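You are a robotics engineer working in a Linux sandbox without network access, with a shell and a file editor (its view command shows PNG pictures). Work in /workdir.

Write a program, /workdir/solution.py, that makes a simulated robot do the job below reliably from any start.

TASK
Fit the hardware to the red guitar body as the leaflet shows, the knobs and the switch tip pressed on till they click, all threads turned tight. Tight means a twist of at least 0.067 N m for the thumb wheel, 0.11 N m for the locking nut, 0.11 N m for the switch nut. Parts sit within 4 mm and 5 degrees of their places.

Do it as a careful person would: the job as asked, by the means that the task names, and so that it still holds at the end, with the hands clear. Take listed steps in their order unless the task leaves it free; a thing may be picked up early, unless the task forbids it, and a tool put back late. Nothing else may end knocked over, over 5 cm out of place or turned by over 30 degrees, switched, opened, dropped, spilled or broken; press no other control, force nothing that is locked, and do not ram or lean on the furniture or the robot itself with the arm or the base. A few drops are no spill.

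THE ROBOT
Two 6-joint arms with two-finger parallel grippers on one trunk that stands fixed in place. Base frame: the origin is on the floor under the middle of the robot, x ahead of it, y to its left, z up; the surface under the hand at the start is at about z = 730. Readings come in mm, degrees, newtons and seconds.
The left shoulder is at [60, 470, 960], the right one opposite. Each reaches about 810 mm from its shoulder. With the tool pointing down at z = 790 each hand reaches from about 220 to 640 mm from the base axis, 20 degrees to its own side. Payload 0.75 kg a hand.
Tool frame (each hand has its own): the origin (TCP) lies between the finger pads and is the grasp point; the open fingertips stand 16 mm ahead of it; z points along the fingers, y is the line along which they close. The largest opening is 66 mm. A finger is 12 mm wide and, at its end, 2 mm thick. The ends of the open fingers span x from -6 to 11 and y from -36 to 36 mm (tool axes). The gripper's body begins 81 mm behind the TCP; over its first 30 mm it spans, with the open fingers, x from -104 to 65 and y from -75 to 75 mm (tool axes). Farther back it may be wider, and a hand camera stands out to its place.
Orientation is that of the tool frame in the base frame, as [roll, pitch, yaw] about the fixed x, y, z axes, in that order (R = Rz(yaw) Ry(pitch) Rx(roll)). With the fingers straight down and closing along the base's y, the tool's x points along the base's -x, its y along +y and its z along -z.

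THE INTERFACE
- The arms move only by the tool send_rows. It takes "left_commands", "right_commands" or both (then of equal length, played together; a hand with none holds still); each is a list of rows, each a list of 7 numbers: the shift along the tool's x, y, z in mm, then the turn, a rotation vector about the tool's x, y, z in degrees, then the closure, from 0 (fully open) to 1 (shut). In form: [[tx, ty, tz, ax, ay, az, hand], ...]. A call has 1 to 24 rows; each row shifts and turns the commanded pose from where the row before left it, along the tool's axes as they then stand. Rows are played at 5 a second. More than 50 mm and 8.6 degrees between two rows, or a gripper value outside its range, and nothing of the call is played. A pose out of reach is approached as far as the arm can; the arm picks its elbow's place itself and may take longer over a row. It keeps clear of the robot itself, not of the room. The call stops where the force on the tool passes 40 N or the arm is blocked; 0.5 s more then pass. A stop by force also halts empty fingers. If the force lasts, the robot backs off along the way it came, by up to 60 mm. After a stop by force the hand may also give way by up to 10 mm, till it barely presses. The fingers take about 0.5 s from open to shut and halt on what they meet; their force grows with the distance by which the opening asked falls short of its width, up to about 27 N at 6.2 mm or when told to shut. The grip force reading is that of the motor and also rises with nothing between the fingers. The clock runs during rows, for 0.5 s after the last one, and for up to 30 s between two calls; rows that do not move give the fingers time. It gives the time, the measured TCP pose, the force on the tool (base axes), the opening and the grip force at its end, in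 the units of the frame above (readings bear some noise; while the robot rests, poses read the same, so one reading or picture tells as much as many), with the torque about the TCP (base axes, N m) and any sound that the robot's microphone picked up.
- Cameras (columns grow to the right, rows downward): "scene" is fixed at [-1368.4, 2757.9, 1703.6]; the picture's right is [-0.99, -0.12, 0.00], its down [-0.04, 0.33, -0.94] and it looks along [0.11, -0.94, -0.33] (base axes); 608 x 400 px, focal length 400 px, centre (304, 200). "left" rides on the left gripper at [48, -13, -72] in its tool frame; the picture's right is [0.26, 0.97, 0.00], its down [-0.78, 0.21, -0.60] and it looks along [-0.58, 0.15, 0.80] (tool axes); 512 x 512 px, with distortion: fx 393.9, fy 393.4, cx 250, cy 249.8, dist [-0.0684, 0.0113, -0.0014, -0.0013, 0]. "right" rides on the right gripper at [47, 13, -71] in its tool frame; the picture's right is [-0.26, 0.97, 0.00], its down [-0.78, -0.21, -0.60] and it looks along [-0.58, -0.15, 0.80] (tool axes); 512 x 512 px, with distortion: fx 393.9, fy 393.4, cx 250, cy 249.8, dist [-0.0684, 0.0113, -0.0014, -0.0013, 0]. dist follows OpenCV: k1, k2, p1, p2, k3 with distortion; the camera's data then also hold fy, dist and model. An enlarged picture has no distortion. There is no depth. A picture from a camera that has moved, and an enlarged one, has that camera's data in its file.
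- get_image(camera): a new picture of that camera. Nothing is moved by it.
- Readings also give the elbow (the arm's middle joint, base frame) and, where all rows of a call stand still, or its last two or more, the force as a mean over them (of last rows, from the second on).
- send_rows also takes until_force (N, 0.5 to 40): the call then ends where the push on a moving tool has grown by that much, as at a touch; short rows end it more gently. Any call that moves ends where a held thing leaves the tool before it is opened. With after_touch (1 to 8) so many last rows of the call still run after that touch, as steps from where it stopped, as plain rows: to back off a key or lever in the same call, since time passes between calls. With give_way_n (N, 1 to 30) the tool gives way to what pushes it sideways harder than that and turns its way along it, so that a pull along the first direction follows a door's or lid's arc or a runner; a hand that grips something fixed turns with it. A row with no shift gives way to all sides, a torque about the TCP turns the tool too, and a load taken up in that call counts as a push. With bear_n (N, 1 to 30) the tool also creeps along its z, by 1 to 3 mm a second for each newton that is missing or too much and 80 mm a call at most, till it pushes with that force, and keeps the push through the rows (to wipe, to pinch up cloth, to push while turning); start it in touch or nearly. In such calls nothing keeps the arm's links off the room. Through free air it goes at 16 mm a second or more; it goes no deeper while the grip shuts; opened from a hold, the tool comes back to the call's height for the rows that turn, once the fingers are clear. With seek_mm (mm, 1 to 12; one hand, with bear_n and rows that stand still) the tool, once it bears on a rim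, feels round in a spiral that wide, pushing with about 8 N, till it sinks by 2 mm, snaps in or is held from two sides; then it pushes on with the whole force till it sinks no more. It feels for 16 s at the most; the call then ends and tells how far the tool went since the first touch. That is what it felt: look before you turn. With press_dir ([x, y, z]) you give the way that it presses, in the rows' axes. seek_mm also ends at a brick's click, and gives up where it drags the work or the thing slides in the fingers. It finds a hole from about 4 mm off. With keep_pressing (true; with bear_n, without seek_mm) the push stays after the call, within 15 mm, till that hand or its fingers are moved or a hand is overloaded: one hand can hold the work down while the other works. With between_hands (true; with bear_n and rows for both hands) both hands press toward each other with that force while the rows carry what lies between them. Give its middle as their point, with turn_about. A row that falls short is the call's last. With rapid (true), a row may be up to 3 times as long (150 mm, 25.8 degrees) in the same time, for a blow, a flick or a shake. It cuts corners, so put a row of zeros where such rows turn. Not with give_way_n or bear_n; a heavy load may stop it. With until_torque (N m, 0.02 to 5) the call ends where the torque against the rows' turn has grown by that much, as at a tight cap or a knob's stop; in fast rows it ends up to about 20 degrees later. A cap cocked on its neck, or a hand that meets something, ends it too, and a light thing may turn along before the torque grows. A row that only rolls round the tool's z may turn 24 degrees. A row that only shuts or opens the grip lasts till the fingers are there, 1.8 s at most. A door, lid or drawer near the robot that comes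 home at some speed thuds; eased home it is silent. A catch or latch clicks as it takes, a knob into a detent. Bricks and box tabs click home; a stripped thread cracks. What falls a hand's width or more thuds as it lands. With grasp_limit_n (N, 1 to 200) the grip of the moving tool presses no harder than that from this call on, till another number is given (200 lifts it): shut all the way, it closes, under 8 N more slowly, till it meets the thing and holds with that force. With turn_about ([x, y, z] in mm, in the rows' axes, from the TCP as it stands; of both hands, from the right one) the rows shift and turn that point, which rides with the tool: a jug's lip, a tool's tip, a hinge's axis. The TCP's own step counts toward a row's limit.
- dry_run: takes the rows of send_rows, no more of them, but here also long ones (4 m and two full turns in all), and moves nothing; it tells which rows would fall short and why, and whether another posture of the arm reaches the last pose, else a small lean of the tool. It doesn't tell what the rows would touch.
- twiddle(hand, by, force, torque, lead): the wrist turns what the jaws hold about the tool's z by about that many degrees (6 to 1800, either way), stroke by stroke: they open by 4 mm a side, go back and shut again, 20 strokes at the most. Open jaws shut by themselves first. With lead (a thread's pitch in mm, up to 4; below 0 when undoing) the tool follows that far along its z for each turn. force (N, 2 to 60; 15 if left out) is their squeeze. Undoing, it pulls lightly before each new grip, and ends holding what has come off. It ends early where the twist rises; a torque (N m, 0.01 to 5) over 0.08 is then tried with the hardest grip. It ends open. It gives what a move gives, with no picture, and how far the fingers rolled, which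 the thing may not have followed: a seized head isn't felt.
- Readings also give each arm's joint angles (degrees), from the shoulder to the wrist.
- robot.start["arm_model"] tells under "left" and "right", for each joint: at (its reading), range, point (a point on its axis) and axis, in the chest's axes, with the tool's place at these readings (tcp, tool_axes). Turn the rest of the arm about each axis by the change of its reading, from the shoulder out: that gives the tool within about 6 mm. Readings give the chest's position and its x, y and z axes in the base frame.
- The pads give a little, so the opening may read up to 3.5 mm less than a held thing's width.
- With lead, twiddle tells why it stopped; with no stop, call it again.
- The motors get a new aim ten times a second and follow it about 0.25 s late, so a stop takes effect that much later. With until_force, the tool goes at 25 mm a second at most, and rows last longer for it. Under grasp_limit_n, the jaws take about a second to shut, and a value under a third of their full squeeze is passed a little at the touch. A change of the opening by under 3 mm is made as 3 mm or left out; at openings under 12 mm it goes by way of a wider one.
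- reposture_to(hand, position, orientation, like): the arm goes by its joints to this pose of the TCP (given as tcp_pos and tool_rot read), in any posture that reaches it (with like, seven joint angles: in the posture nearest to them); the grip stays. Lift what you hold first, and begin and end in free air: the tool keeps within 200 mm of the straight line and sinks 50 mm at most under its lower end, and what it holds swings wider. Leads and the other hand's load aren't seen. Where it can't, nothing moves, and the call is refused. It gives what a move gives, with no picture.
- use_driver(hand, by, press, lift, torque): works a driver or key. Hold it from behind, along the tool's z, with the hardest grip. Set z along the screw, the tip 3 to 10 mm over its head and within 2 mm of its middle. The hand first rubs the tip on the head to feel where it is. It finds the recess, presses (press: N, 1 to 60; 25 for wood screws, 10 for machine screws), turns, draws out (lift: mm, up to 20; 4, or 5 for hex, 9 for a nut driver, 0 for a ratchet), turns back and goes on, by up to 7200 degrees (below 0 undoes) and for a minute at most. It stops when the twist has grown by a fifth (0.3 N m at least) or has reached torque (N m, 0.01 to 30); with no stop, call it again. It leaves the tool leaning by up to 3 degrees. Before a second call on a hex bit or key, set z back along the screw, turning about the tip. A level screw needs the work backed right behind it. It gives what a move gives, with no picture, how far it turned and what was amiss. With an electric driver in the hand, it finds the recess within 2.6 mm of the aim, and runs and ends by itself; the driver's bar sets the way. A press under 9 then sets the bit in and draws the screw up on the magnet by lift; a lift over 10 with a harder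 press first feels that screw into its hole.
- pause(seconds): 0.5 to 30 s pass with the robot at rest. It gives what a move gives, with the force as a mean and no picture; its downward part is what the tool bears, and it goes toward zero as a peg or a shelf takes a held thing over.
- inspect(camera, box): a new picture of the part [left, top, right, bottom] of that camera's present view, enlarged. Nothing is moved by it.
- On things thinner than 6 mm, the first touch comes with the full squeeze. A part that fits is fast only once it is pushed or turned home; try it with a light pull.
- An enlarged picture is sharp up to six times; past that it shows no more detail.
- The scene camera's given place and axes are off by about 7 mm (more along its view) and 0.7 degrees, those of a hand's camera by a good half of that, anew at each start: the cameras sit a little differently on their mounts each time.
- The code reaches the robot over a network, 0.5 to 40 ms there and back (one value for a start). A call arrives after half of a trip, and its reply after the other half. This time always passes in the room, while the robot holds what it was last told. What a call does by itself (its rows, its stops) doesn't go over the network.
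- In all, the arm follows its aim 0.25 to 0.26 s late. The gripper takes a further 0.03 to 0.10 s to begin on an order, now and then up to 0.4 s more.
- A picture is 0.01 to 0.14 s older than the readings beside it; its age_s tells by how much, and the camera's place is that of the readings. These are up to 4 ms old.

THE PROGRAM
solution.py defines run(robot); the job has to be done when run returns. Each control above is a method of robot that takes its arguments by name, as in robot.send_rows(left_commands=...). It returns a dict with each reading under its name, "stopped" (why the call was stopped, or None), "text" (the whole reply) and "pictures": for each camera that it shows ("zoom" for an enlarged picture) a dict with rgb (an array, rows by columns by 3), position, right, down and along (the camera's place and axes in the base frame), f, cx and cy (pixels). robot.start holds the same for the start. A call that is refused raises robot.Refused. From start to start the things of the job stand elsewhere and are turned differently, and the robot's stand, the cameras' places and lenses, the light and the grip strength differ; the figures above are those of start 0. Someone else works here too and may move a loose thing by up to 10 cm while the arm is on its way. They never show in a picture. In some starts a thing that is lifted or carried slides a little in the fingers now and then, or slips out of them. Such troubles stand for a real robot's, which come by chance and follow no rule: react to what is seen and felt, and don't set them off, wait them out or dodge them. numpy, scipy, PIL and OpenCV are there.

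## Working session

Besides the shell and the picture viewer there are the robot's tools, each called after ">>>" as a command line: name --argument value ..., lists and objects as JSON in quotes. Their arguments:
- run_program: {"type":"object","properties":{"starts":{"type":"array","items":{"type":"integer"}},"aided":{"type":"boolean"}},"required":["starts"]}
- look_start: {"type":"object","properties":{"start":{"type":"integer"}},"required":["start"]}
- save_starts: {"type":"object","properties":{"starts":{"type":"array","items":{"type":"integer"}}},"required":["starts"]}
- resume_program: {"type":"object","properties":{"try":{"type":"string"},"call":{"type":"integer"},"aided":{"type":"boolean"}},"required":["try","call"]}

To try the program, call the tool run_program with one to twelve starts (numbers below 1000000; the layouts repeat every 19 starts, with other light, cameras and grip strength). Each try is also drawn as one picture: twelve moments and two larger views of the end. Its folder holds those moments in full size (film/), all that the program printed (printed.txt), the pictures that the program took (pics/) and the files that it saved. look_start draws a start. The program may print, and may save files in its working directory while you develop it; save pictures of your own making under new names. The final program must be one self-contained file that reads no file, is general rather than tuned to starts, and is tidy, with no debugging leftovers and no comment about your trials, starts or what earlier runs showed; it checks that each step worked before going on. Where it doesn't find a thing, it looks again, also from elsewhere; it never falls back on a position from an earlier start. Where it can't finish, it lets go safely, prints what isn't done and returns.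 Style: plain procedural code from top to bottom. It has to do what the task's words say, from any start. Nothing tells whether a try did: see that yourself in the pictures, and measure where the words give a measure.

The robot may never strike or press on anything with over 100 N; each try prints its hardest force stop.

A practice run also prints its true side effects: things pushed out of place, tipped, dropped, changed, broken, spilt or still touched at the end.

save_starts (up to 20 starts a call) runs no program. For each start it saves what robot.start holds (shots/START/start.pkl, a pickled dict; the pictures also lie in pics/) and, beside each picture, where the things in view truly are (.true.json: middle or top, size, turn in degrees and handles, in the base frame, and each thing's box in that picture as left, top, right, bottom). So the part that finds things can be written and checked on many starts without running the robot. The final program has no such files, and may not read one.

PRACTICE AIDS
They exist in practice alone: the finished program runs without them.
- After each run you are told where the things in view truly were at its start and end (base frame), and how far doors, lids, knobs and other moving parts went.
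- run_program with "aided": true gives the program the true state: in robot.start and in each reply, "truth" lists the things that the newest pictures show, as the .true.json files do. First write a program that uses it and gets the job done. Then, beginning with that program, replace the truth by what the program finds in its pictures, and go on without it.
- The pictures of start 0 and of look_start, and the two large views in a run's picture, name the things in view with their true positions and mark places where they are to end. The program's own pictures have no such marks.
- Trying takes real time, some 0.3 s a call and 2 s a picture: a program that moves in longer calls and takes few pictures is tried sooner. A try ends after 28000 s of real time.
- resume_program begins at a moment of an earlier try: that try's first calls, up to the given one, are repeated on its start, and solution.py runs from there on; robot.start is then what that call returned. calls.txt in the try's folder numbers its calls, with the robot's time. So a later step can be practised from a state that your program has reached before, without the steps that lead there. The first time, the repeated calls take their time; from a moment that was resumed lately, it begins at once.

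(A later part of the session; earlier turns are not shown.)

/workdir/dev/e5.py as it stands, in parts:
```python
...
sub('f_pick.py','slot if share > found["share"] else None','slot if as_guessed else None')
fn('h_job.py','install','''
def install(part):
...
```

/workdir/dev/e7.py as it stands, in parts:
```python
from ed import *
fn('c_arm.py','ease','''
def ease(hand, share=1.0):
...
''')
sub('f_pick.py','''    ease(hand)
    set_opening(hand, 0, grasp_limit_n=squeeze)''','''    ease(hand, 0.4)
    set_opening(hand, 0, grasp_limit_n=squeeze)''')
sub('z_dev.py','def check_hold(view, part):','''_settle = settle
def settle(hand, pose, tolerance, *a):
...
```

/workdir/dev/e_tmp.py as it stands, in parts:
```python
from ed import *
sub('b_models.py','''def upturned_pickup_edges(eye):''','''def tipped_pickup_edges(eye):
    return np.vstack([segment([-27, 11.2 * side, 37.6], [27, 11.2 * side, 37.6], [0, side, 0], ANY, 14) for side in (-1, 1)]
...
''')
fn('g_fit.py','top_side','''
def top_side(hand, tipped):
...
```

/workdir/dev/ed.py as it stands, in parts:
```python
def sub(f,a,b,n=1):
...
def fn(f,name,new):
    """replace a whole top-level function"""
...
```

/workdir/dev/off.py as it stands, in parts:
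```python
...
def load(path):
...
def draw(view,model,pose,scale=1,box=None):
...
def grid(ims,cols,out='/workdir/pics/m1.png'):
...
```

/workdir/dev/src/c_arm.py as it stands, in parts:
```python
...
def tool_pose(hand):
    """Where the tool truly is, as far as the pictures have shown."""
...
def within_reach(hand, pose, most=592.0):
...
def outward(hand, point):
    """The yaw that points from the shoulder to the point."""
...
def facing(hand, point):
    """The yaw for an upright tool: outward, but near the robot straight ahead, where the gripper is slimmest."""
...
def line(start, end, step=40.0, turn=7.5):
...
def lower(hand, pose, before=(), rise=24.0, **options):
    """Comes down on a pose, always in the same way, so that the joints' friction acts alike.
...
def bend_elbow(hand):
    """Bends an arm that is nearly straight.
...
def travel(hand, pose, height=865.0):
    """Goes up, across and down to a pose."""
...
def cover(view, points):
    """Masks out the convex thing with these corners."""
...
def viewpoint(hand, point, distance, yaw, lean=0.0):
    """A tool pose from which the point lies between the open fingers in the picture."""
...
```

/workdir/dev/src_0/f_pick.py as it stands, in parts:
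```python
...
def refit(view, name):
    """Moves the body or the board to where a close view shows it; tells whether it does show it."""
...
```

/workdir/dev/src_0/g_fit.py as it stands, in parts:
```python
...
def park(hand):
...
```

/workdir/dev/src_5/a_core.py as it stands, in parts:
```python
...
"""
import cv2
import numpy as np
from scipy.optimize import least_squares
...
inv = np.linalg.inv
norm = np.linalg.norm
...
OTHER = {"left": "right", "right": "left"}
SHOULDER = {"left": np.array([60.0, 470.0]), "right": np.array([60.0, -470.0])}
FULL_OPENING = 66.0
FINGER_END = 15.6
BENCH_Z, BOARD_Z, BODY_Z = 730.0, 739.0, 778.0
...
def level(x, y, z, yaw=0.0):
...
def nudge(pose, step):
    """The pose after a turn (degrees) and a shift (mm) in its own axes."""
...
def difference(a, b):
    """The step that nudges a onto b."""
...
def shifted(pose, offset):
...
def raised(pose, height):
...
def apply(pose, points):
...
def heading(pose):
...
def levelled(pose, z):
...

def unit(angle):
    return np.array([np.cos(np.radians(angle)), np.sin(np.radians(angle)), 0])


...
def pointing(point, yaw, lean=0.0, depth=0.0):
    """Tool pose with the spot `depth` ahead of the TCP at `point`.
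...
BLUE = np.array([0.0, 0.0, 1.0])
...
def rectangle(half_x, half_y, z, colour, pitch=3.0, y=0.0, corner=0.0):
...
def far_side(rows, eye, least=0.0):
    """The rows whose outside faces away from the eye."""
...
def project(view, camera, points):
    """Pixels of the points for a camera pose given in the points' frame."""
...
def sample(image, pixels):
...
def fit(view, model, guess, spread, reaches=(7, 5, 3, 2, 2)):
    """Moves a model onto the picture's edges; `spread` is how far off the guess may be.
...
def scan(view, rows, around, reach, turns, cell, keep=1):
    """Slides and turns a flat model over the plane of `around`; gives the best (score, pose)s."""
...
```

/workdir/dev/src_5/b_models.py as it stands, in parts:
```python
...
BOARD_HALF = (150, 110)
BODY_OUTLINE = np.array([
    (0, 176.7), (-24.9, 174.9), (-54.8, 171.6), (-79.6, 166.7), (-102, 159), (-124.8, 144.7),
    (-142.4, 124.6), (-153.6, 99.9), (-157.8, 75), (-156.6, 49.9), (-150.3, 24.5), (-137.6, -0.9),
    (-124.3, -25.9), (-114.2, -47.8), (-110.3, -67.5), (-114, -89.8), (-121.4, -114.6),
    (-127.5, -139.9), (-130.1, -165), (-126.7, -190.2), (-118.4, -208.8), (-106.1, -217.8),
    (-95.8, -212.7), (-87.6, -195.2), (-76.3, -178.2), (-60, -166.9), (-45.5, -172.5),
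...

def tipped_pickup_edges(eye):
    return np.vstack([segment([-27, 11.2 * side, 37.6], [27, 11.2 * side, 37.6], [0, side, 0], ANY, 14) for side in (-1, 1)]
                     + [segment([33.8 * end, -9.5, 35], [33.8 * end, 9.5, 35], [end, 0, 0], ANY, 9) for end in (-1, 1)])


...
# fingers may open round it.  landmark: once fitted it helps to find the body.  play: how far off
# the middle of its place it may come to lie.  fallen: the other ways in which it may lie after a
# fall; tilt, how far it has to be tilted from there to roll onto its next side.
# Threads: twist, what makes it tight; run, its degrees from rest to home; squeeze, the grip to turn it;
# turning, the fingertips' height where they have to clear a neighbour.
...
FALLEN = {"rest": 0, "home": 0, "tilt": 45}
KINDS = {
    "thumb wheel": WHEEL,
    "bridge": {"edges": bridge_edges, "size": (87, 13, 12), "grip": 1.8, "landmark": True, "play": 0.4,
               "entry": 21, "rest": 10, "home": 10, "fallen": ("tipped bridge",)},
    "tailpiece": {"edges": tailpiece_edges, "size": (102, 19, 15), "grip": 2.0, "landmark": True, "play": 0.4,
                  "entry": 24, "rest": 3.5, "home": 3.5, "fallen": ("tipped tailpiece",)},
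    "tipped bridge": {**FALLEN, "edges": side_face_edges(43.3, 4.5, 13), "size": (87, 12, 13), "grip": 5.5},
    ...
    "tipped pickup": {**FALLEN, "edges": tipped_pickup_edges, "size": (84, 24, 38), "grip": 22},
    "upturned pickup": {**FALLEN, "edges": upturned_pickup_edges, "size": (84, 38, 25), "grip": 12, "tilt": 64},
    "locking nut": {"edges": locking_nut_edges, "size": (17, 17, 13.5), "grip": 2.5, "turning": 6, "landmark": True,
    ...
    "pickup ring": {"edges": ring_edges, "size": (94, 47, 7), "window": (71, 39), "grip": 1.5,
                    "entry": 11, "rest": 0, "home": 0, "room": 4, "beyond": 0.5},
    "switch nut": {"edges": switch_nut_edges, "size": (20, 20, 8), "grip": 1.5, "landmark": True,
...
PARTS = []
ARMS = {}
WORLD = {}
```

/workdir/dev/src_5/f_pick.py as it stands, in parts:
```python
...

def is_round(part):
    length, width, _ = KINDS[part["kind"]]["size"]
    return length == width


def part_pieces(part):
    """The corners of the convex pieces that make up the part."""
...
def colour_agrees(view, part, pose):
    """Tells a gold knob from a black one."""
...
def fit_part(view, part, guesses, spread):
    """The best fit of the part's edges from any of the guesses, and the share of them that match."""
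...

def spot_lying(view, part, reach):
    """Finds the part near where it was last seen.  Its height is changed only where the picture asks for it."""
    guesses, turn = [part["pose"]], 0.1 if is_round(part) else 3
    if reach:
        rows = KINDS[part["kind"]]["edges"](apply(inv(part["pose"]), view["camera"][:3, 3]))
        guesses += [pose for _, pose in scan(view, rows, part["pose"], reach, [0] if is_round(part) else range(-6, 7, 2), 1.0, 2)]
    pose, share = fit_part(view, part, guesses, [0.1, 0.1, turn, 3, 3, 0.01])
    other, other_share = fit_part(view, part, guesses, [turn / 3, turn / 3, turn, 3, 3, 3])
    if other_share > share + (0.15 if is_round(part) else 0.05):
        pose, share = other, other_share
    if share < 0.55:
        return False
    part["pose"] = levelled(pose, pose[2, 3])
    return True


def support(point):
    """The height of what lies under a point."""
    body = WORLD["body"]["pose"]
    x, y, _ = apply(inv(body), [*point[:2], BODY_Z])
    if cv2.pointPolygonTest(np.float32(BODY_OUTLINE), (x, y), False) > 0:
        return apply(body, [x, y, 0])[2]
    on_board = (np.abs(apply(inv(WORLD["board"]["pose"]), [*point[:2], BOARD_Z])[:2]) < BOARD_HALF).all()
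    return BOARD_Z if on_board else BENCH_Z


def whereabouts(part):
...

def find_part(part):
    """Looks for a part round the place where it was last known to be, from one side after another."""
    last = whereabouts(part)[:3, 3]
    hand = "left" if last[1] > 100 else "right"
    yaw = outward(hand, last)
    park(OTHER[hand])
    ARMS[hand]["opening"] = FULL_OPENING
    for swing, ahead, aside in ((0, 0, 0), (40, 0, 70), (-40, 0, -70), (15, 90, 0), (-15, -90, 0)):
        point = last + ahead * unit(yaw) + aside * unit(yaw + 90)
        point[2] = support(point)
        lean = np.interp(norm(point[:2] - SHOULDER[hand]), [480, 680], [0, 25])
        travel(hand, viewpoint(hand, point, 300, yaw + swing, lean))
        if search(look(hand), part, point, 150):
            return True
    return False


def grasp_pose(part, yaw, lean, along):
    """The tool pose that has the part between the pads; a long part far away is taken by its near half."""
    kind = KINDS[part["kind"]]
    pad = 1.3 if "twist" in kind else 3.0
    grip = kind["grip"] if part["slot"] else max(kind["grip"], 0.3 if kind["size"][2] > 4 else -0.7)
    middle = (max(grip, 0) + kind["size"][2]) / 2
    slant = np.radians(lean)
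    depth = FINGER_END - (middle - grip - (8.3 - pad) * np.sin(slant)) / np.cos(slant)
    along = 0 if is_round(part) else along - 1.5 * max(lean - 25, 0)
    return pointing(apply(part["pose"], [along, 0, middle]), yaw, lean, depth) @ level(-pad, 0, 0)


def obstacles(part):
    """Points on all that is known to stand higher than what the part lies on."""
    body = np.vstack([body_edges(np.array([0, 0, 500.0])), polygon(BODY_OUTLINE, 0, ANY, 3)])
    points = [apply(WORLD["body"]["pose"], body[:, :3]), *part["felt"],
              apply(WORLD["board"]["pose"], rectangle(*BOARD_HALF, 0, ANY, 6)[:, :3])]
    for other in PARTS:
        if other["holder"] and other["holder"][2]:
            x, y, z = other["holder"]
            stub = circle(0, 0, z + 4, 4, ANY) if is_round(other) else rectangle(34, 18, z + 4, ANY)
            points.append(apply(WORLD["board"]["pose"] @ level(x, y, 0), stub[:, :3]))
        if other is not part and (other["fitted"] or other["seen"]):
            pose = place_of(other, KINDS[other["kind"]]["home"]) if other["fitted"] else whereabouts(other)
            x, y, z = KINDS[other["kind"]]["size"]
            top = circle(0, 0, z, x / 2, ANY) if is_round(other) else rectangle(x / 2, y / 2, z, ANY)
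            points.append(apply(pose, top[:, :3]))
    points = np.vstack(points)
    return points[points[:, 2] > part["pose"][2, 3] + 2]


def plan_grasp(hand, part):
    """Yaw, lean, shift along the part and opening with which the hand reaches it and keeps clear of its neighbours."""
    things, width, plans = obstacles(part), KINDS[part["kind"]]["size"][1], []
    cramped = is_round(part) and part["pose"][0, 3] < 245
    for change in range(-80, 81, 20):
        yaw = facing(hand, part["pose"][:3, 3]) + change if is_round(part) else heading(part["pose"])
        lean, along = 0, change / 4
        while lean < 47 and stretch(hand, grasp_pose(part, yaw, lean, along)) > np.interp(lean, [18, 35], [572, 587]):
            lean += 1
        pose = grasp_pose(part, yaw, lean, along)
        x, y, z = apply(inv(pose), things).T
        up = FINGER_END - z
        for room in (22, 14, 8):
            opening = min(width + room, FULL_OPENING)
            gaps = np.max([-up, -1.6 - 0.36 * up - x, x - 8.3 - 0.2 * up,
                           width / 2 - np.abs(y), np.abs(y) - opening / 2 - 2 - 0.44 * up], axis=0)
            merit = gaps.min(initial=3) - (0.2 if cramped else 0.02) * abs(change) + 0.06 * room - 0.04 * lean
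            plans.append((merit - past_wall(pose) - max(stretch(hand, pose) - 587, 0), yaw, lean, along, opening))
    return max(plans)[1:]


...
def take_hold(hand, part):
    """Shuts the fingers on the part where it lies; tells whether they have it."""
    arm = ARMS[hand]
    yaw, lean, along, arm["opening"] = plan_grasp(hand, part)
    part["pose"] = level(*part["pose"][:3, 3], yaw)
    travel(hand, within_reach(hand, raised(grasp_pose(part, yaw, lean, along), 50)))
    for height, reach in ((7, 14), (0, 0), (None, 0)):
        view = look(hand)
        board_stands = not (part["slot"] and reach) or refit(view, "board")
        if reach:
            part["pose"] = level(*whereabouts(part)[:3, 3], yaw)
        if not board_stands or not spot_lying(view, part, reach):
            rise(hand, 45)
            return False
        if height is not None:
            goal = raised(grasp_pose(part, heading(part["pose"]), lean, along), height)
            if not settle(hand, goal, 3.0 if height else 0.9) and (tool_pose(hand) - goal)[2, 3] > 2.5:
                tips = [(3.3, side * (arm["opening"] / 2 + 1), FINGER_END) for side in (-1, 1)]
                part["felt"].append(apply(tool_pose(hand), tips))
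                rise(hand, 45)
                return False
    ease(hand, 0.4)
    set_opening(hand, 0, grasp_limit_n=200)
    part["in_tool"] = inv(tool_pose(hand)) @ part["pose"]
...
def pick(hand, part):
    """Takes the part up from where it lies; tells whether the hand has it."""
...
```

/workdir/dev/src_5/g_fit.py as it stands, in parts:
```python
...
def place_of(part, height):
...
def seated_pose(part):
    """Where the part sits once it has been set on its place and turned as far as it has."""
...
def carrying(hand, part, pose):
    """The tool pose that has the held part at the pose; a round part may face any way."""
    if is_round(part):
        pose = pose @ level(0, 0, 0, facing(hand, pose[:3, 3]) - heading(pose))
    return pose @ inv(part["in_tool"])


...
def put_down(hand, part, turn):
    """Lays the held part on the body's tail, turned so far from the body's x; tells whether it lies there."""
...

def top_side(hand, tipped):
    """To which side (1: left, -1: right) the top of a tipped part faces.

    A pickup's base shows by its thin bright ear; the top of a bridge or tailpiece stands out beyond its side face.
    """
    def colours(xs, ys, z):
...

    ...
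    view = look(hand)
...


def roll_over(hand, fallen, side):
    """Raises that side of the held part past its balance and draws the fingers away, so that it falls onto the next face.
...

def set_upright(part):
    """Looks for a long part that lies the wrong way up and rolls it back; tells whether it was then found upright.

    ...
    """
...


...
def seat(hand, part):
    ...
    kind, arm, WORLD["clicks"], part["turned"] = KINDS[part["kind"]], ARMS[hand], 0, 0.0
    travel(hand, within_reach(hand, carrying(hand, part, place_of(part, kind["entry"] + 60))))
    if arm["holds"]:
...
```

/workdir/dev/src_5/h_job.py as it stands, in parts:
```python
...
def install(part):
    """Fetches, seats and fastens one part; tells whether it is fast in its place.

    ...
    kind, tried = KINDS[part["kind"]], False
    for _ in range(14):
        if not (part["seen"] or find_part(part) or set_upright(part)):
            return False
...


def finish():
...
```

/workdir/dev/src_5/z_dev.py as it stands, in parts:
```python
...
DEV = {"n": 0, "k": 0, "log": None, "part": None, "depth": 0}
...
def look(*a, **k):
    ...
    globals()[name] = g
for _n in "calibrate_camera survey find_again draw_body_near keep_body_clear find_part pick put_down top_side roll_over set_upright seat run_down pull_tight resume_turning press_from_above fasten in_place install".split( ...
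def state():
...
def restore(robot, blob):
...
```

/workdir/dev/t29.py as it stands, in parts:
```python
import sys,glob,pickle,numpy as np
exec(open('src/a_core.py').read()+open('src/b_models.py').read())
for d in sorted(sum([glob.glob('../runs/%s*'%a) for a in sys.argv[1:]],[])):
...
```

View /workdir/pics/m1.png

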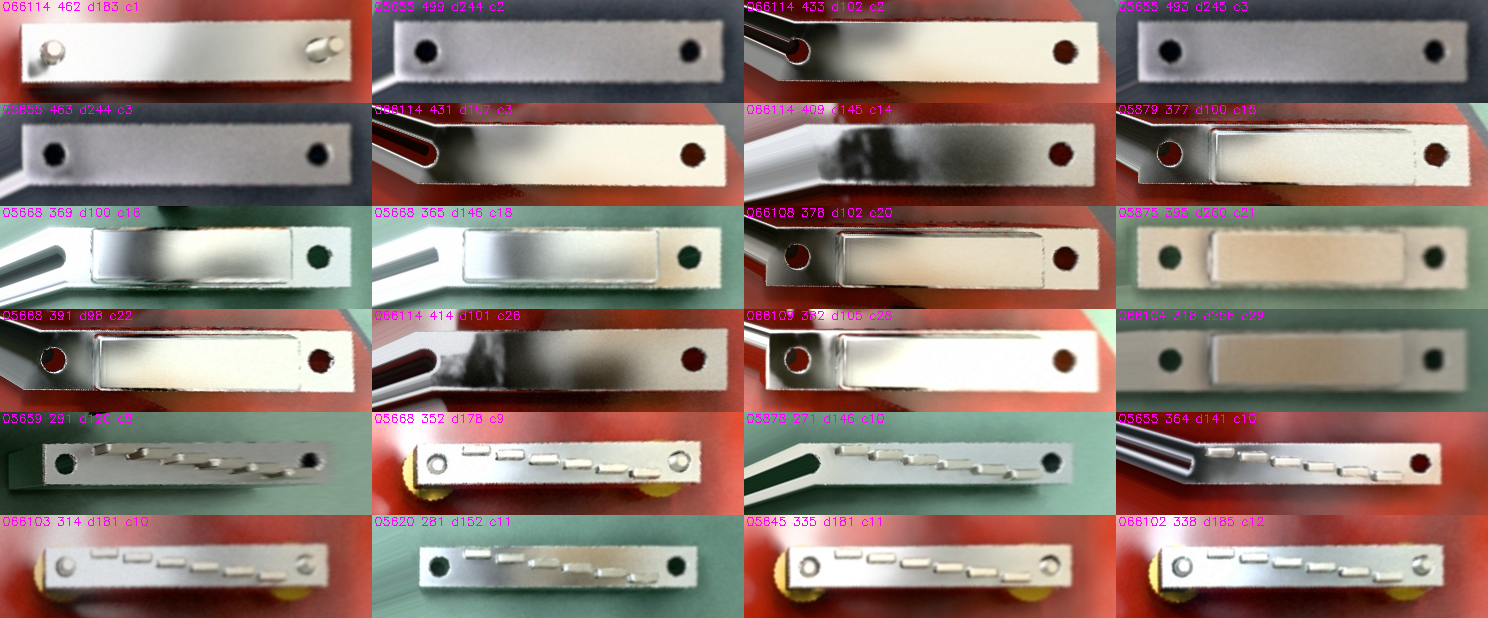

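```bash
cd /workdir/dev; cat > e1.py <<'E'
from ed import *
sub('a_core.py','''def unit(angle):''','''def headed(pose, yaw):
    return pose @ level(0, 0, 0, yaw - heading(pose))


def askew(pose):
    return pose[2, 2] < np.cos(np.radians(5))


def resting(pose):
    """The pose of a lying thing: level, unless it clearly leans on something."""
    return pose if askew(pose) else levelled(pose, pose[2, 3])


def unit(angle):''')

sub('b_models.py','''def tipped_pickup_edges(eye):''','''def tipped_ring_edges(eye):
    rows = rectangle(45, 3.6, 46.8, BLUE, 2)
    return far_side(rows, eye, -0.1)


def tipped_pickup_edges(eye):''')
sub('b_models.py','''fallen: the other ways in which it may lie after a
# fall; tilt, how far it has to be tilted from there to roll onto its next side.''','''fallen: the other ways in which it may lie after a
# fall; upturned, the one that has the same outline; tilt, how far it has to be tilted from there to
# roll onto its next side.''')
sub('b_models.py','''"home": 10, "fallen": ("tipped bridge",)},''','''"home": 10, "fallen": ("tipped bridge",), "upturned": "upturned bridge"},''')
sub('b_models.py','''"home": 3.5, "fallen": ("tipped tailpiece",)},''','''"home": 3.5, "fallen": ("tipped tailpiece",), "upturned": "upturned tailpiece"},''')
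sub('b_models.py','''    "upturned pickup": {''','''    "tipped ring": {**FALLEN, "edges": tipped_ring_edges, "size": (94, 7, 47), "grip": 38, "tilt": 40},
    "upturned bridge": {**FALLEN, "edges": bridge_edges, "size": (87, 13, 9), "grip": 3.5, "tilt": 60},
    "upturned tailpiece": {**FALLEN, "edges": tailpiece_edges, "size": (102, 19, 11), "grip": 4.5, "tilt": 60},
    "upturned pickup": {''')
sub('b_models.py','''"room": 4, "beyond": 0.5},''','''"room": 4, "beyond": 0.5, "fallen": ("tipped ring",)},''')

sub('f_pick.py','''def is_round(part):''','''ASKEW_SPREAD = [8, 8, 4, 8, 8, 12]


def is_round(part):''')
fn('f_pick.py','spot_lying','''
def spot_lying(view, part, reach):
    """Finds the part near where it was last seen.  Its height is changed only where the picture asks for it."""
    guesses, turn = [part["pose"]], 0.1 if is_round(part) else 3
    if reach:
        rows = KINDS[part["kind"]]["edges"](apply(inv(part["pose"]), view["camera"][:3, 3]))
        guesses += [pose for _, pose in scan(view, rows, part["pose"], reach, [0] if is_round(part) else range(-6, 7, 2), 1.0, 2)]
    if askew(part["pose"]):
        pose, share = fit_part(view, part, guesses, ASKEW_SPREAD)
    else:
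        pose, share = fit_part(view, part, guesses, [0.1, 0.1, turn, 3, 3, 0.01])
        other, other_share = fit_part(view, part, guesses, [turn / 3, turn / 3, turn, 3, 3, 3])
        if other_share > share + (0.15 if is_round(part) else 0.05):
            pose, share = other, other_share
    if share < 0.55:
        return False
    part["pose"] = resting(pose)
    return True
''')
fn('f_pick.py','search','''
def is_taken(part, pose):
    """Tells whether another part is known to be at the pose."""
    return any(norm(((place_of(other, 0) if other["fitted"] else whereabouts(other)) - pose)[:2, 3])
               < (20 if other["kind"] == part["kind"] else 8)
               for other in PARTS if other is not part and (other["fitted"] or other["slot"]))


def likely_places(view, part, point, lift, keep):
    """Level poses round a point that look like the part, that high over each surface thereabouts."""
    for z in {round(support(point + r * unit(a)), -1) for r in (0, 75, 150) for a in range(0, 360, 30)}:
        around = level(*point[:2], z + lift)
        rows = KINDS[part["kind"]]["edges"](apply(inv(around), view["camera"][:3, 3]))
        for _, pose in scan(view, rows, around, 150, [0] if is_round(part) else range(-88, 91, 4), 1.5, keep):
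            yield pose


def share_in_sight(view, part, found):
    return found["count"] / len(KINDS[part["kind"]]["edges"](apply(inv(found["pose"]), view["camera"][:3, 3])))


def search(view, part, point):
    """Looks for the part on its holder, on its place and lying flat round a point; tells whether it was found."""
    kind, best = KINDS[part["kind"]], None
    refit(view, "body")
    for other in PARTS:
        if other["fitted"] and is_round(other) and is_round(part) and other["spot"] != part["spot"]:
            cover(view, apply(place_of(other, KINDS[other["kind"]]["home"]), *part_pieces(other)))
    guesses = [(seated_pose(part), None, 4, 0.15)]
    if part["holder"]:
        guesses.append((WORLD["board"]["pose"] @ level(*part["holder"]), part["holder"], 1, 0.08))
    for guess in likely_places(view, part, point, 0, 6):
        height = support(guess[:3, 3])
        if abs(height - guess[2, 3]) < 6 and not is_taken(part, guess):
            guesses.append((levelled(guess, height), None, 1, 0))
    for guess, slot, doubt, bonus in guesses:
        spread = [0.3, 0.3, 0.1, 3, 3, doubt] if is_round(part) else [0.3 * doubt, doubt, 3, 3, 3, doubt]
        found = fit(view, kind["edges"], guess, spread, (7, 5, 3, 2, 2))
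        as_guessed = norm(difference(guess, found["pose"])[3:] / [doubt ** 0.5, doubt ** 0.5, doubt]) < 2.5
        share = found["share"] + bonus * as_guessed
        if (share_in_sight(view, part, found) > 0.7 and share > (best[0] if best else 0.8)
                and colour_agrees(view, part, found["pose"]) and (bonus or not is_taken(part, found["pose"]))):
            best = share, found["pose"], slot if as_guessed else None
    if best:
        part["pose"], part["slot"] = resting(best[1]), best[2]
    return best is not None


def search_askew(looks, part):
    """Looks through views, each taken round a point, for the part lying on other things; tells whether it was found."""
    best = None
    for view, point in looks:
        for guess in [*likely_places(view, part, point, 5, 4), *likely_places(view, part, point, 22, 4)]:
            for tilt in (0, -14, 14):
                found = fit(view, KINDS[part["kind"]]["edges"], nudge(guess, [tilt, 0, 0, 0, 0, 0]), ASKEW_SPREAD,
                            (10, 7, 5, 3, 2, 2))
                pose, seen = found["pose"], share_in_sight(view, part, found)
                if (found["share"] > 0.85 and found["share"] * seen > (best[0] if best else 0.7) and pose[2, 2] > 0.77
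                        and -16 < pose[2, 3] - support(pose[:3, 3]) < 32 and not is_taken(part, pose)):
                    best = found["share"] * seen, pose
    if best:
        part["pose"], part["slot"] = resting(best[1]), None
    return best is not None


def nearer_hand(point):
    return "left" if point[1] > 100 else "right"
''')
fn('f_pick.py','find_part','''
def find_part(part):
    """Looks for a part round the place where it was last known to be, from one side after another."""
    kind, last, looks = KINDS[part["kind"]], whereabouts(part)[:3, 3], []
    hand = nearer_hand(last)
    yaw = outward(hand, last)
    park(OTHER[hand])
    ARMS[hand]["opening"] = FULL_OPENING
    for swing, ahead, aside in ((0, 0, 0), (40, 0, 70), (-40, 0, -70), (15, 90, 0), (-15, -90, 0)):
        point = last + ahead * unit(yaw) + aside * unit(yaw + 90)
        point[2] = support(point)
        lean = np.interp(norm(point[:2] - SHOULDER[hand]), [480, 680], [0, 25])
        travel(hand, viewpoint(hand, point, 300, yaw + swing, lean))
        view = look(hand)
        if search(view, part, point):
            return True
        looks.append((view, point))
    return kind["size"][0] > 30 and "tilt" not in kind and search_askew(looks, part)
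''')
sub('f_pick.py','''    middle = (max(grip, 0) + kind["size"][2]) / 2
''','''    grip += 7 * abs(part["pose"][2, 1])
    middle = (max(grip, 0) + kind["size"][2]) / 2
''')
sub('f_pick.py','''    return pointing(apply(part["pose"], [along, 0, middle]), yaw, lean, depth) @ level(-pad, 0, 0)''',
'''    return headed(part["pose"], yaw) @ pointing([along, 0, middle], 0, lean, depth) @ level(-pad, 0, 0)''')
sub('f_pick.py','''    return points[points[:, 2] > part["pose"][2, 3] + 2]''','''    return points[apply(inv(part["pose"]), points)[:, 2] > 2]''')
sub('f_pick.py','''        for room in (22, 14, 8):''','''        for room in (14, 8) if askew(part["pose"]) else (22, 14, 8):''')
sub('f_pick.py','''    part["pose"] = level(*part["pose"][:3, 3], yaw)
''','''    part["pose"] = headed(resting(part["pose"]), yaw)
''')
sub('f_pick.py','''level(*whereabouts(part)[:3, 3], yaw)''','''headed(resting(whereabouts(part)), yaw)''')
sub('f_pick.py','''            goal = raised(grasp_pose(part, heading(part["pose"]), lean, along), height)''','''            goal = shifted(grasp_pose(part, heading(part["pose"]), lean, along), height * part["pose"][:3, 2])''')
sub('g_fit.py','''pose = pose @ level(0, 0, 0, facing(hand, pose[:3, 3]) - heading(pose))''','''pose = headed(pose, facing(hand, pose[:3, 3]))''')

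fn('g_fit.py','top_side','''
def close_look(hand, part, swing=0):
    """A view of a lying part from over its near end."""
    travel(hand, viewpoint(hand, part["pose"][:3, 3], 170, heading(part["pose"]) + swing))
    view = look(hand)
    spot_lying(view, part, 14)
    return view


def colours(view, part, xs, ys, z):
    """The picture's colours on a grid in the part's frame, one row for each y."""
    points = apply(part["pose"], [[(x, y, z) for x in xs] for y in ys])
    return sample(view["image"], project(view, view["camera"], points))


def upside_down(part):
    """Tells whether a bridge or tailpiece shows its plain underside, without saddles or ridge."""
    hand, half = nearer_hand(part["pose"][:3, 3]), KINDS[part["kind"]]["size"][1] / 2 - 3
    park(OTHER[hand])
    for swing in (15, -15):
        view = close_look(hand, part, swing)
        light = colours(view, part, np.arange(-33, -5, 0.4), np.linspace(-half, half, 15), 10).mean((0, 2))
        if np.abs(light[6:] + light[:-6] - 2 * light[3:-3]).max() < 11:
            return True
    return False


def top_side(hand, tipped):
    """To which side (1: left, -1: right) the top of a tipped part faces.

    A pickup's base shows by its thin bright ear; the top of a bridge or tailpiece stands out along its middle only.
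    """
    length, width, height = KINDS[tipped["kind"]]["size"]
    view = close_look(hand, tipped)
    if "pickup" in tipped["kind"]:
        light = colours(view, tipped, (-41, -39.5, -38), np.arange(-18, 18.1, 0.5), 25).mean(1).min(1)
        ridge = light[4:-4] - np.maximum(light[:-8], light[8:])
        return 1 if ridge.argmax() < len(ridge) / 2 else -1

    def unevenness(side):
        ys, end = side * np.arange(width / 2 - 3, width / 2 + 5, 0.5), np.arange(33, length / 2 - 1)
        middle, ends = (colours(view, tipped, xs, ys, height - 2).mean(1) for xs in (range(-26, 27), [*end, *-end]))
        return np.abs(np.diff(middle - ends, axis=0)).sum()

    return max((1, -1), key=unevenness)
''')
fn('g_fit.py','set_upright','''
def find_lying(part):
    """Looks for the part whichever way up it lies; gives the part, or the fallen kind as which it lies, or None."""
    kind = KINDS[part["kind"]]
    if find_part(part):
        return {**part, "kind": kind["upturned"]} if "upturned" in kind and upside_down(part) else part
    return next(filter(find_part, ({**part, "kind": name} for name in kind.get("fallen", ()))), None)


def recover(part):
    """Looks for the part and rolls it back if it lies the wrong way up; tells whether it then lies upright.

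    The left hand rolls it on the body's tail; one that lies far from that hand is first brought there as it is.
    """
    for _ in range(10):
        fallen = find_lying(part)
        if fallen is None or fallen is part:
            return fallen is part
        hand = "left" if fallen["pose"][1, 3] > -100 else "right"
        near = hand == "left" and plan_grasp(hand, fallen)[1] <= 15
        park(OTHER[hand])
        side = top_side(hand, fallen) if near and "tipped" in fallen["kind"] else -1
        if pick(hand, fallen):
            if near:
                roll_over(hand, fallen, side)
            else:
                put_down(hand, fallen, -60 if hand == "left" else 0)
        part["pose"], part["slot"] = fallen["pose"], None
    return False
''')
sub('h_job.py','''    for _ in range(14):
        if not (part["seen"] or find_part(part) or set_upright(part)):''','''    for attempt in range(14):
        if not (part["seen"] or (attempt == 0 and find_part(part)) or recover(part)):''')
sub('z_dev.py','top_side roll_over set_upright','top_side upside_down roll_over recover')
E
python3 e1.py && ./build.sh x0.py; grep -n set_upright *.py | head; rm -f ../pics/m1.png; python3 o13.py 058_start81:1013,1015 056_start55:451 053_start27:518,520
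```

```text
e1.py:206:fn('g_fit.py','set_upright','''
e1.py:237:        if not (part["seen"] or find_part(part) or set_upright(part)):''','''    for attempt in range(14):
e1.py:239:sub('z_dev.py','top_side roll_over set_upright','top_side upside_down roll_over recover')
e_tmp.py:57:fn('g_fit.py','set_upright','''
e_tmp.py:58:def set_upright(part):
x30.py:35:        r = set_upright(part); dlog("XX upright", r)
```

View /workdir/pics/m1.png

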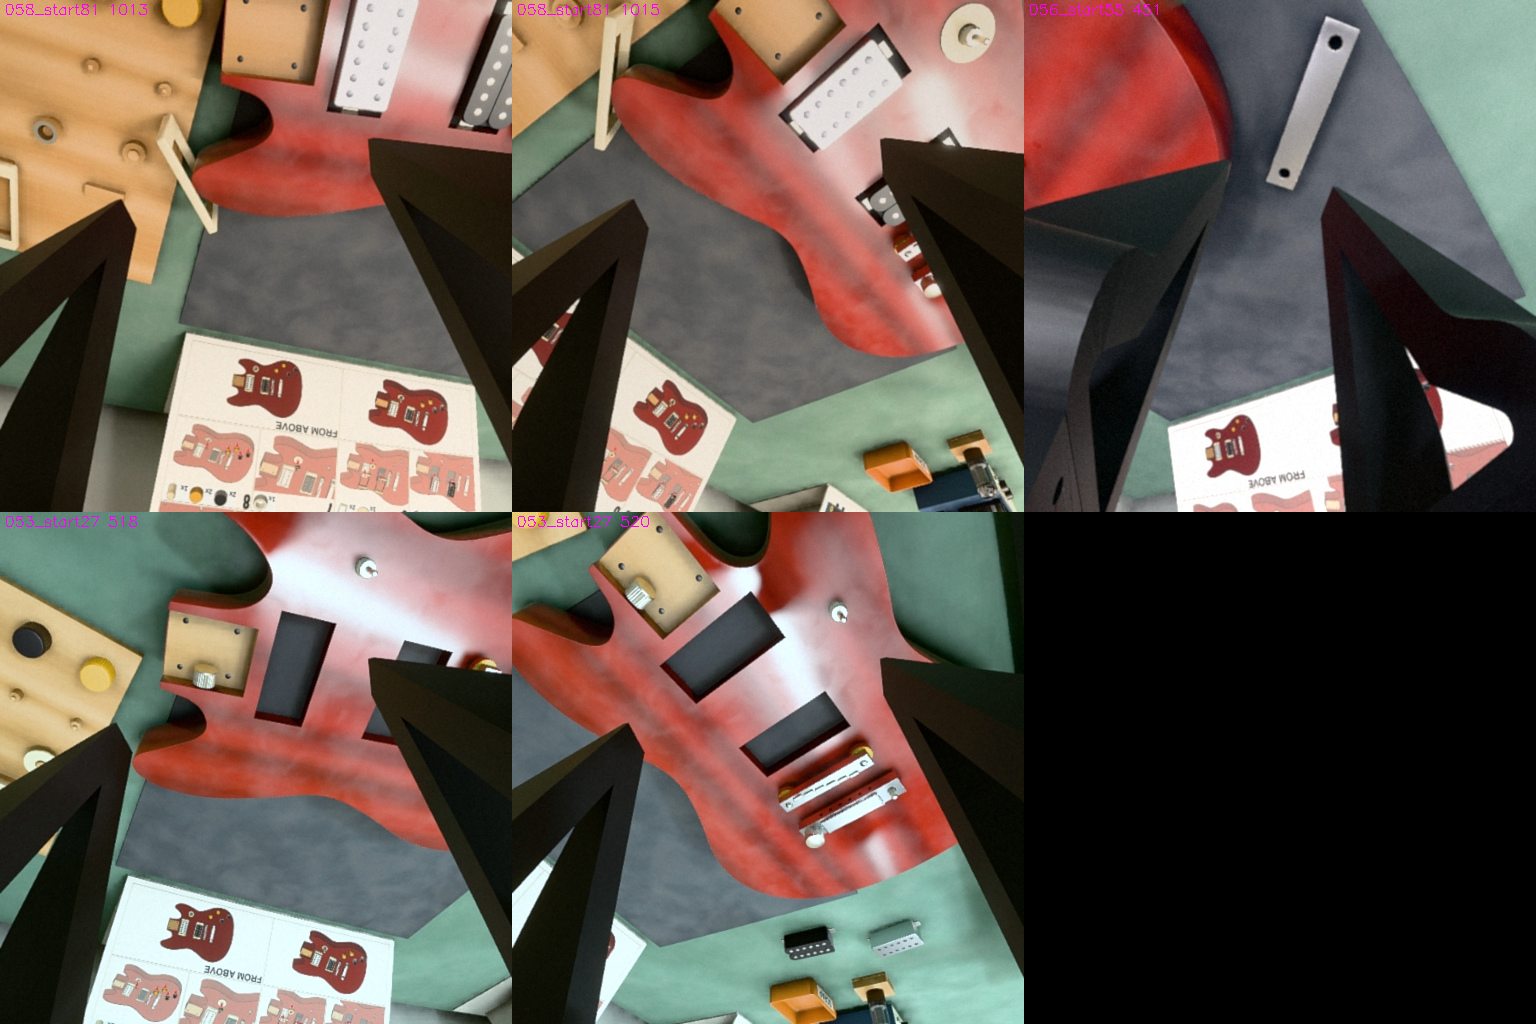

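```bash
cd /workdir/dev; cat > e2.py <<'E'
from ed import *
fn('c_arm.py','travel','''
def inside_body(point):
    """How far a point lies within the body's outline."""
    x, y, _ = apply(inv(WORLD["body"]["pose"]), [*point[:2], BODY_Z])
    return cv2.pointPolygonTest(np.float32(BODY_OUTLINE), (x, y), True)


def travel(hand, pose, rise=24.0):
    """Goes up, across and down to a pose.  A held part is carried no higher than it takes to clear what lies beneath."""
    bend_elbow(hand)
    here, part, way = tool_pose(hand), ARMS[hand]["holds"], []
    if norm(here[:2, 3] - pose[:2, 3]) > 30 or norm(difference(here, pose)[:3]) > 10:
        for at in [here, *(line(here, raised(pose, rise), 32, 7) if part else [raised(pose, rise)])]:
            height = 865
            if part:
                height = np.interp(inside_body(at[:3, 3]), [-100, -30], [787, 833]) + FINGER_END + KINDS[part["kind"]]["grip"]
            way.append(within_reach(hand, raised(at, max(0, height - at[2, 3])), 598))
    return lower(hand, pose, way, rise)
''')
fn('f_pick.py','support','''
def support(point):
    """The height of what lies under a point."""
    if inside_body(point) > 0:
        body = WORLD["body"]["pose"]
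        return body[2, 3] - (point[:2] - body[:2, 3]) @ body[:2, 2]
    on_board = (np.abs(apply(inv(WORLD["board"]["pose"]), [*point[:2], BOARD_Z])[:2]) < BOARD_HALF).all()
    return BOARD_Z if on_board else BENCH_Z
''')
sub('g_fit.py','''place_of(part, kind["entry"] + 60))))''','''place_of(part, kind["entry"] + 54))), 4)''')
sub('b_models.py','''    rows = rectangle(45, 3.6, 46.8, BLUE, 2)
    return far_side(rows, eye, -0.1)''','''    return rectangle(46.5, 3.6, 46.8, BLUE, 2)''')
E
python3 e2.py; grep -n "travel(" src/*.py | grep -v "travel(hand, [a-z_]*(.*))$" | head; ./build.sh x0.py
cat > t43.py <<'E'
from off import *
import time
def trial(run,ns,idx,kind=None,flat=True):
    looks=[]; t=time.time(); out=[]
    for n in ns:
        v=load('../runs/%s/v%04d.pkl'%(run,n)); part={**PARTS[idx],'kind':kind or PARTS[idx]['kind']}; PARTS[idx]['slot']=None
        c=v['camera']; ray=v['tool'][:3,:3]@[-0.42,0,0.91]; p=c[:3,3]+300*ray; p[2]=support(p)
        if search(v,part,p): out.append('level@%d %s'%(n,part['pose'][:3,3].round()))
        looks.append((v,p))
    if search_askew(looks,part): out.append('askew %s h%.0f %s'%(part['pose'][:3,3].round(),heading(part['pose']),np.degrees(np.arcsin(part['pose'][2,:2])).round()))
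    print(run,ns[0],part['kind'],out,'%.0fs'%(time.time()-t))
if __name__=='__main__':
    trial('066_start103',(656,658,660,662,664),6); trial('066_start104',(840,842,844,846,848),10); trial('066_start106',(810,812,814),9)
    trial('058_start81',(1013,1015,1017,1019,1021),9); trial('058_start81',(1013,1015,1017,1019,1021),9,'tipped ring')
    trial('066_start114',(332,334,336,338,340),3); trial('066_start114',(366,368,370,372,374),3)
    trial('056_start55',(302,304,306,308,310),2); trial('058_start73',(295,297,299,301,303),2); trial('056_start45',(737,739,741,743,745),7)
E
python3 t43.py
```

```text
src/c_arm.py:232:def travel(hand, pose, rise=24.0):
src/c_arm.py:270:            travel(hand, pose)
src/g_fit.py:205:    travel(hand, within_reach(hand, carrying(hand, part, place_of(part, kind["entry"] + 54))), 4)
066_start103 656 open-coil pickup ['askew [370. -22. 790.] h5 [ 8. 24.]'] 16s
066_start104 840 pickup ring ['askew [ 426. -141.  767.] h8 [  3. -14.]'] 11s
066_start106 810 pickup ring ['askew [ 580. -326.  737.] h-54 [ 6. -7.]'] 8s
058_start81 1013 pickup ring [] 14s
058_start81 1013 tipped ring ['level@1015 [ 486. -298.  739.]', 'level@1017 [ 548. -408.  739.]', 'level@1019 [ 680. -189.  730.]', 'askew [ 504. -291.  747.] h36 [ -8. -11.]'] 12s
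066_start114 332 tailpiece ['askew [824. 439. 756.] h0 [  0. -36.]'] 5s
066_start114 366 tailpiece ['askew [337.  70. 778.] h-51 [-1. -6.]'] 10s
056_start55 302 bridge [] 11s
058_start73 295 bridge [] 6s
056_start45 737 covered pickup [] 10s
```

```bash
cd /workdir/dev; cat > e3.py <<'E'
from ed import *
sub('b_models.py','''def tipped_ring_edges(eye):
    return rectangle(46.5, 3.6, 46.8, BLUE, 2)


''','')
sub('b_models.py','''    "tipped ring": {**FALLEN, "edges": tipped_ring_edges, "size": (94, 7, 47), "grip": 38, "tilt": 40},
''','')
sub('b_models.py',''', "fallen": ("tipped ring",)''','')
E
python3 e3.py; cat > t44.py <<'E'
from off import *
from t36 import askew as ask
ims=[]
for run,ns,idx in (('066_start114',(332,334,336,338,340,366,368,370,372,374),3),('056_start55',(302,304,306,308,310),2)):
    for n in ns:
        v=load('../runs/%s/v%04d.pkl'%(run,n)); part=PARTS[idx]
        c=v['camera']; ray=v['tool'][:3,:3]@[-0.42,0,0.91]; p=c[:3,3]+300*ray; p[2]=support(p)
        o=[o for o in ask(v,part,p) if o[1]>0.75][0]; pose=o[5]
        u=np.clip(project(v,v['camera'],pose[:3,3]),80,431).astype(int)
        im=draw(v,KINDS[part['kind']]['edges'],pose,2,(u[0]-76,u[1]-76,u[0]+76,u[1]+76)); cv2.putText(im,'%d %.2f %s %s'%(n,o[0],pose[:3,3].round(),np.degrees(np.arcsin(pose[2,:2])).round()),(2,12),0,.42,(255,255,0),1); ims.append(im)
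grid(ims,5)
E
rm -f ../pics/m1.png; python3 t44.py
```

```text
(no output)
```

View /workdir/pics/m1.png

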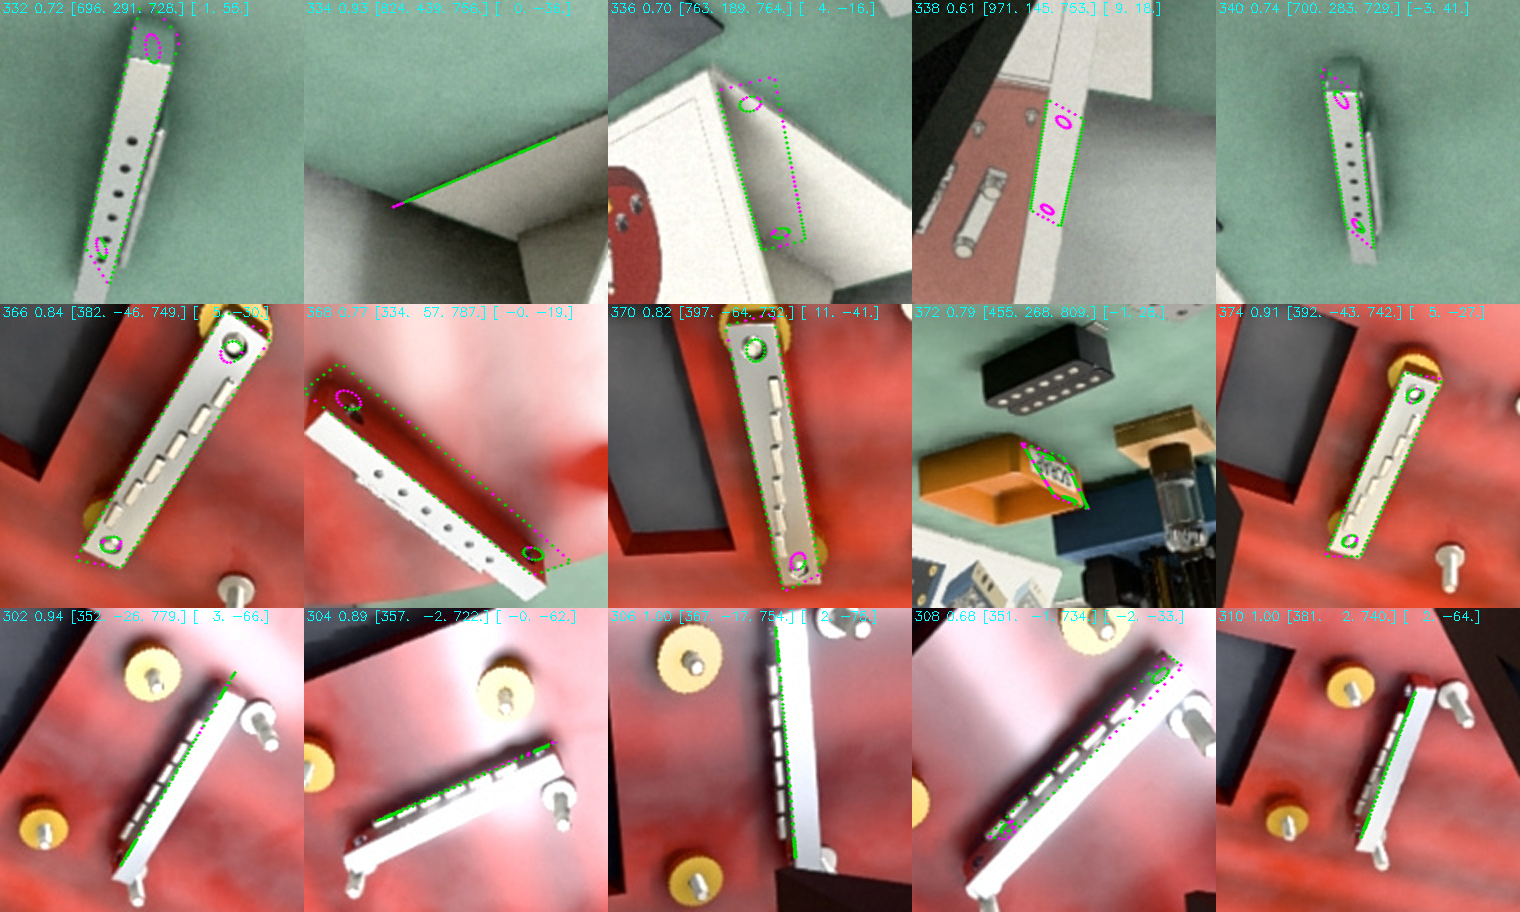

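```bash
cd /workdir/dev; cat > e4.py <<'E'
from ed import *
fn('f_pick.py','search_askew','''
def askew_matches(view, part, point):
    """The shares and poses with which the part may lie on other things round a point."""
    kind = KINDS[part["kind"]]
    for guess in [*likely_places(view, part, point, 5, 4), *likely_places(view, part, point, 22, 4)]:
        for tilt in (0, -14, 14):
            found = fit(view, kind["edges"], nudge(guess, [tilt, 0, 0, 0, 0, 0]), ASKEW_SPREAD, (10, 7, 5, 3, 2, 2))
            pose = found["pose"]
            eye, height = apply(inv(pose), view["camera"][:3, 3]), pose[2, 3] - support(pose[:3, 3])
            if (found["share"] > 0.8 and share_in_sight(view, part, found) > 0.7 and min(pose[2, 2], eye[2] / norm(eye)) > 0.72
                    and min(kind["rest"], 0) - 5 < height < 32 and not is_taken(part, pose)):
                yield found["share"], pose


def search_askew(looks, part):
    """Tells whether two of the views agree on the part lying on other things."""
    matches = [list(askew_matches(view, part, point)) for view, point in looks]
    pairs = [(share + other_share, nudge(pose, difference(pose, other) / 2))
             for first, second in combinations(matches, 2) for share, pose in first for other_share, other in second
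             if norm(difference(pose, other)) < 11]
    if pairs:
        part["pose"], part["slot"] = resting(max(pairs, key=lambda pair: pair[0])[1]), None
    return bool(pairs)
''')
sub('a_core.py','import cv2\n','from itertools import combinations\n\nimport cv2\n')
E
python3 e4.py; sed -i "s/; trial('058_start81',(1013,1015,1017,1019,1021),9,'tipped ring')//" t43.py; python3 t43.py
```

```text
066_start103 656 open-coil pickup ['askew [369. -22. 791.] h5 [ 7. 24.]'] 13s
066_start104 840 pickup ring ['askew [ 415. -148.  777.] h9 [  2. -16.]'] 9s
066_start106 810 pickup ring ['askew [ 580. -326.  737.] h-54 [ 6. -7.]'] 7s
058_start81 1013 pickup ring [] 11s
066_start114 332 tailpiece [] 4s
066_start114 366 tailpiece [] 7s
056_start55 302 bridge [] 8s
058_start73 295 bridge [] 4s
056_start45 737 covered pickup [] 7s
```

```bash
cd /workdir/dev; cat > mk.py <<'E'
# mk.py run:view:index ... -> x40.py, which goes on from whichever of these views the try resumes at
import sys,pickle,base64,zlib
B=[]
for a in sys.argv[1:]:
    run,n,idx,last=(a.split(':')+[None])[:4]; v,png,st=pickle.load(open('../runs/%s/v%04d.pkl'%(run,int(n)),'rb'))
    B.append((v['hand'],v['read'][:3,3].tolist(),int(idx),int(last or idx),base64.b64encode(zlib.compress(st)).decode()))
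open('x40.py','w').write('BLOBS=%r\n'%B+'''
def run(robot):
    import base64,zlib
    hand,pic=next(iter(robot.start["pictures"].items()))
    b=min(BLOBS,key=lambda b:norm(np.array(pic["position"])-b[1]-[0,0,70])+1000*(b[0]!=hand)); restore(robot,zlib.decompress(base64.b64decode(b[4])))
    print("blob",DEV["n"])
    for part in PARTS[b[2]:b[3]+1]:
        if part is PARTS[b[2]]: part["slot"]=None; DEV["part"]=part; part["seen"]=recover(part)
        part["fitted"]=install(part); print(part["kind"],part["fitted"],DEV["n"])
        if not part["fitted"]: break
    finish()
''')
print([(b[0],[round(x) for x in b[1]]) for b in B])
E
python3 mk.py 066_start103:656:6:7 066_start104:840:10:11 066_start106:810:9:10 066_start114:406:3:4; ./build.sh x40.py
```

```text
[('right', [310, -141, 975]), ('right', [332, -248, 980]), ('right', [456, -352, 927]), ('right', [286, -60, 950])]
```

>>> resume_program --try "066_start114" --call 406

```text
start 114: the program ran to its end; ended at 1053 s after 259 calls; force stops 0; side effects: none; picture: runs/067_start114/film.png
truly, at the start (base frame, mm): open-coil pickup middle [470.0, 300.0, 742.0], turned -76.0 degrees; pickup ring middle [571.0, -372.0, 749.0], turned -79.0 degrees; covered pickup middle [360.0, 238.0, 742.0], turned -64.0 degrees; pickup ring middle [590.0, -470.0, 749.0], turned -79.0 degrees; tailpiece middle [742.0, 251.0, 737.0], turned -118.0 degrees; switch washer middle [479.0, -370.0, 748.0], turned -79.0 degrees; thumb wheel middle [417.0, -367.0, 749.0], turned -79.0 degrees; locking nut middle [438.0, -477.0, 746.0], turned -79.0 degrees; thumb wheel middle [428.0, -422.0, 749.0], turned -79.0 degrees; locking nut middle [449.0, -532.0, 746.0], turned -79.0 degrees; volume knob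 middle [358.0, -379.0, 747.0], turned -79.0 degrees; volume knob middle [380.0, -489.0, 747.0], turned -79.0 degrees; tone knob middle [369.0, -434.0, 747.0], turned -79.0 degrees; switch nut middle [492.0, -438.0, 751.0], turned -79.0 degrees; switch tip middle [504.0, -502.0, 749.0], turned -79.0 degrees; guitar body middle [557.0, -30.0, 770.0], turned -90.0 degrees
truly, at the end (base frame, mm): open-coil pickup middle [470.0, 300.0, 742.0], turned -76.0 degrees; pickup ring middle [570.0, -372.0, 749.0], turned -79.0 degrees; covered pickup middle [360.0, 238.0, 742.0], turned -64.0 degrees; pickup ring middle [590.0, -470.0, 749.0], turned -79.0 degrees; tailpiece middle [345.0, -8.0, 790.0], turned -83.0 degrees; switch washer middle [478.0, -370.0, 748.0], turned -79.0 degrees; locking nut middle [449.0, -532.0, 746.0], turned -79.0 degrees; volume knob middle [358.0, -379.0, 747.0], turned -79.0 degrees; volume knob middle [379.0, -489.0, 747.0], turned -79.0 degrees; tone knob middle [368.0, -434.0, 747.0], turned -79.0 degrees; switch nut middle [492.0, -438.0, 751.0], turned -79.0 degrees; switch tip middle [504.0, -502.0, 749.0], turned -79.0 degrees; valve middle [453.0, 475.0, 779.0], turned -90.0 degrees; valve holder middle [453.0, 475.0, 739.0], turned -90.0 degrees; parts board middle [492.0, -438.0, 740.0], turned -79.0 degrees; guitar body middle [355.0, -90.0, 769.0], turned -82.0 degrees
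blob 406
tailpiece True 531
locking nut True 664
```

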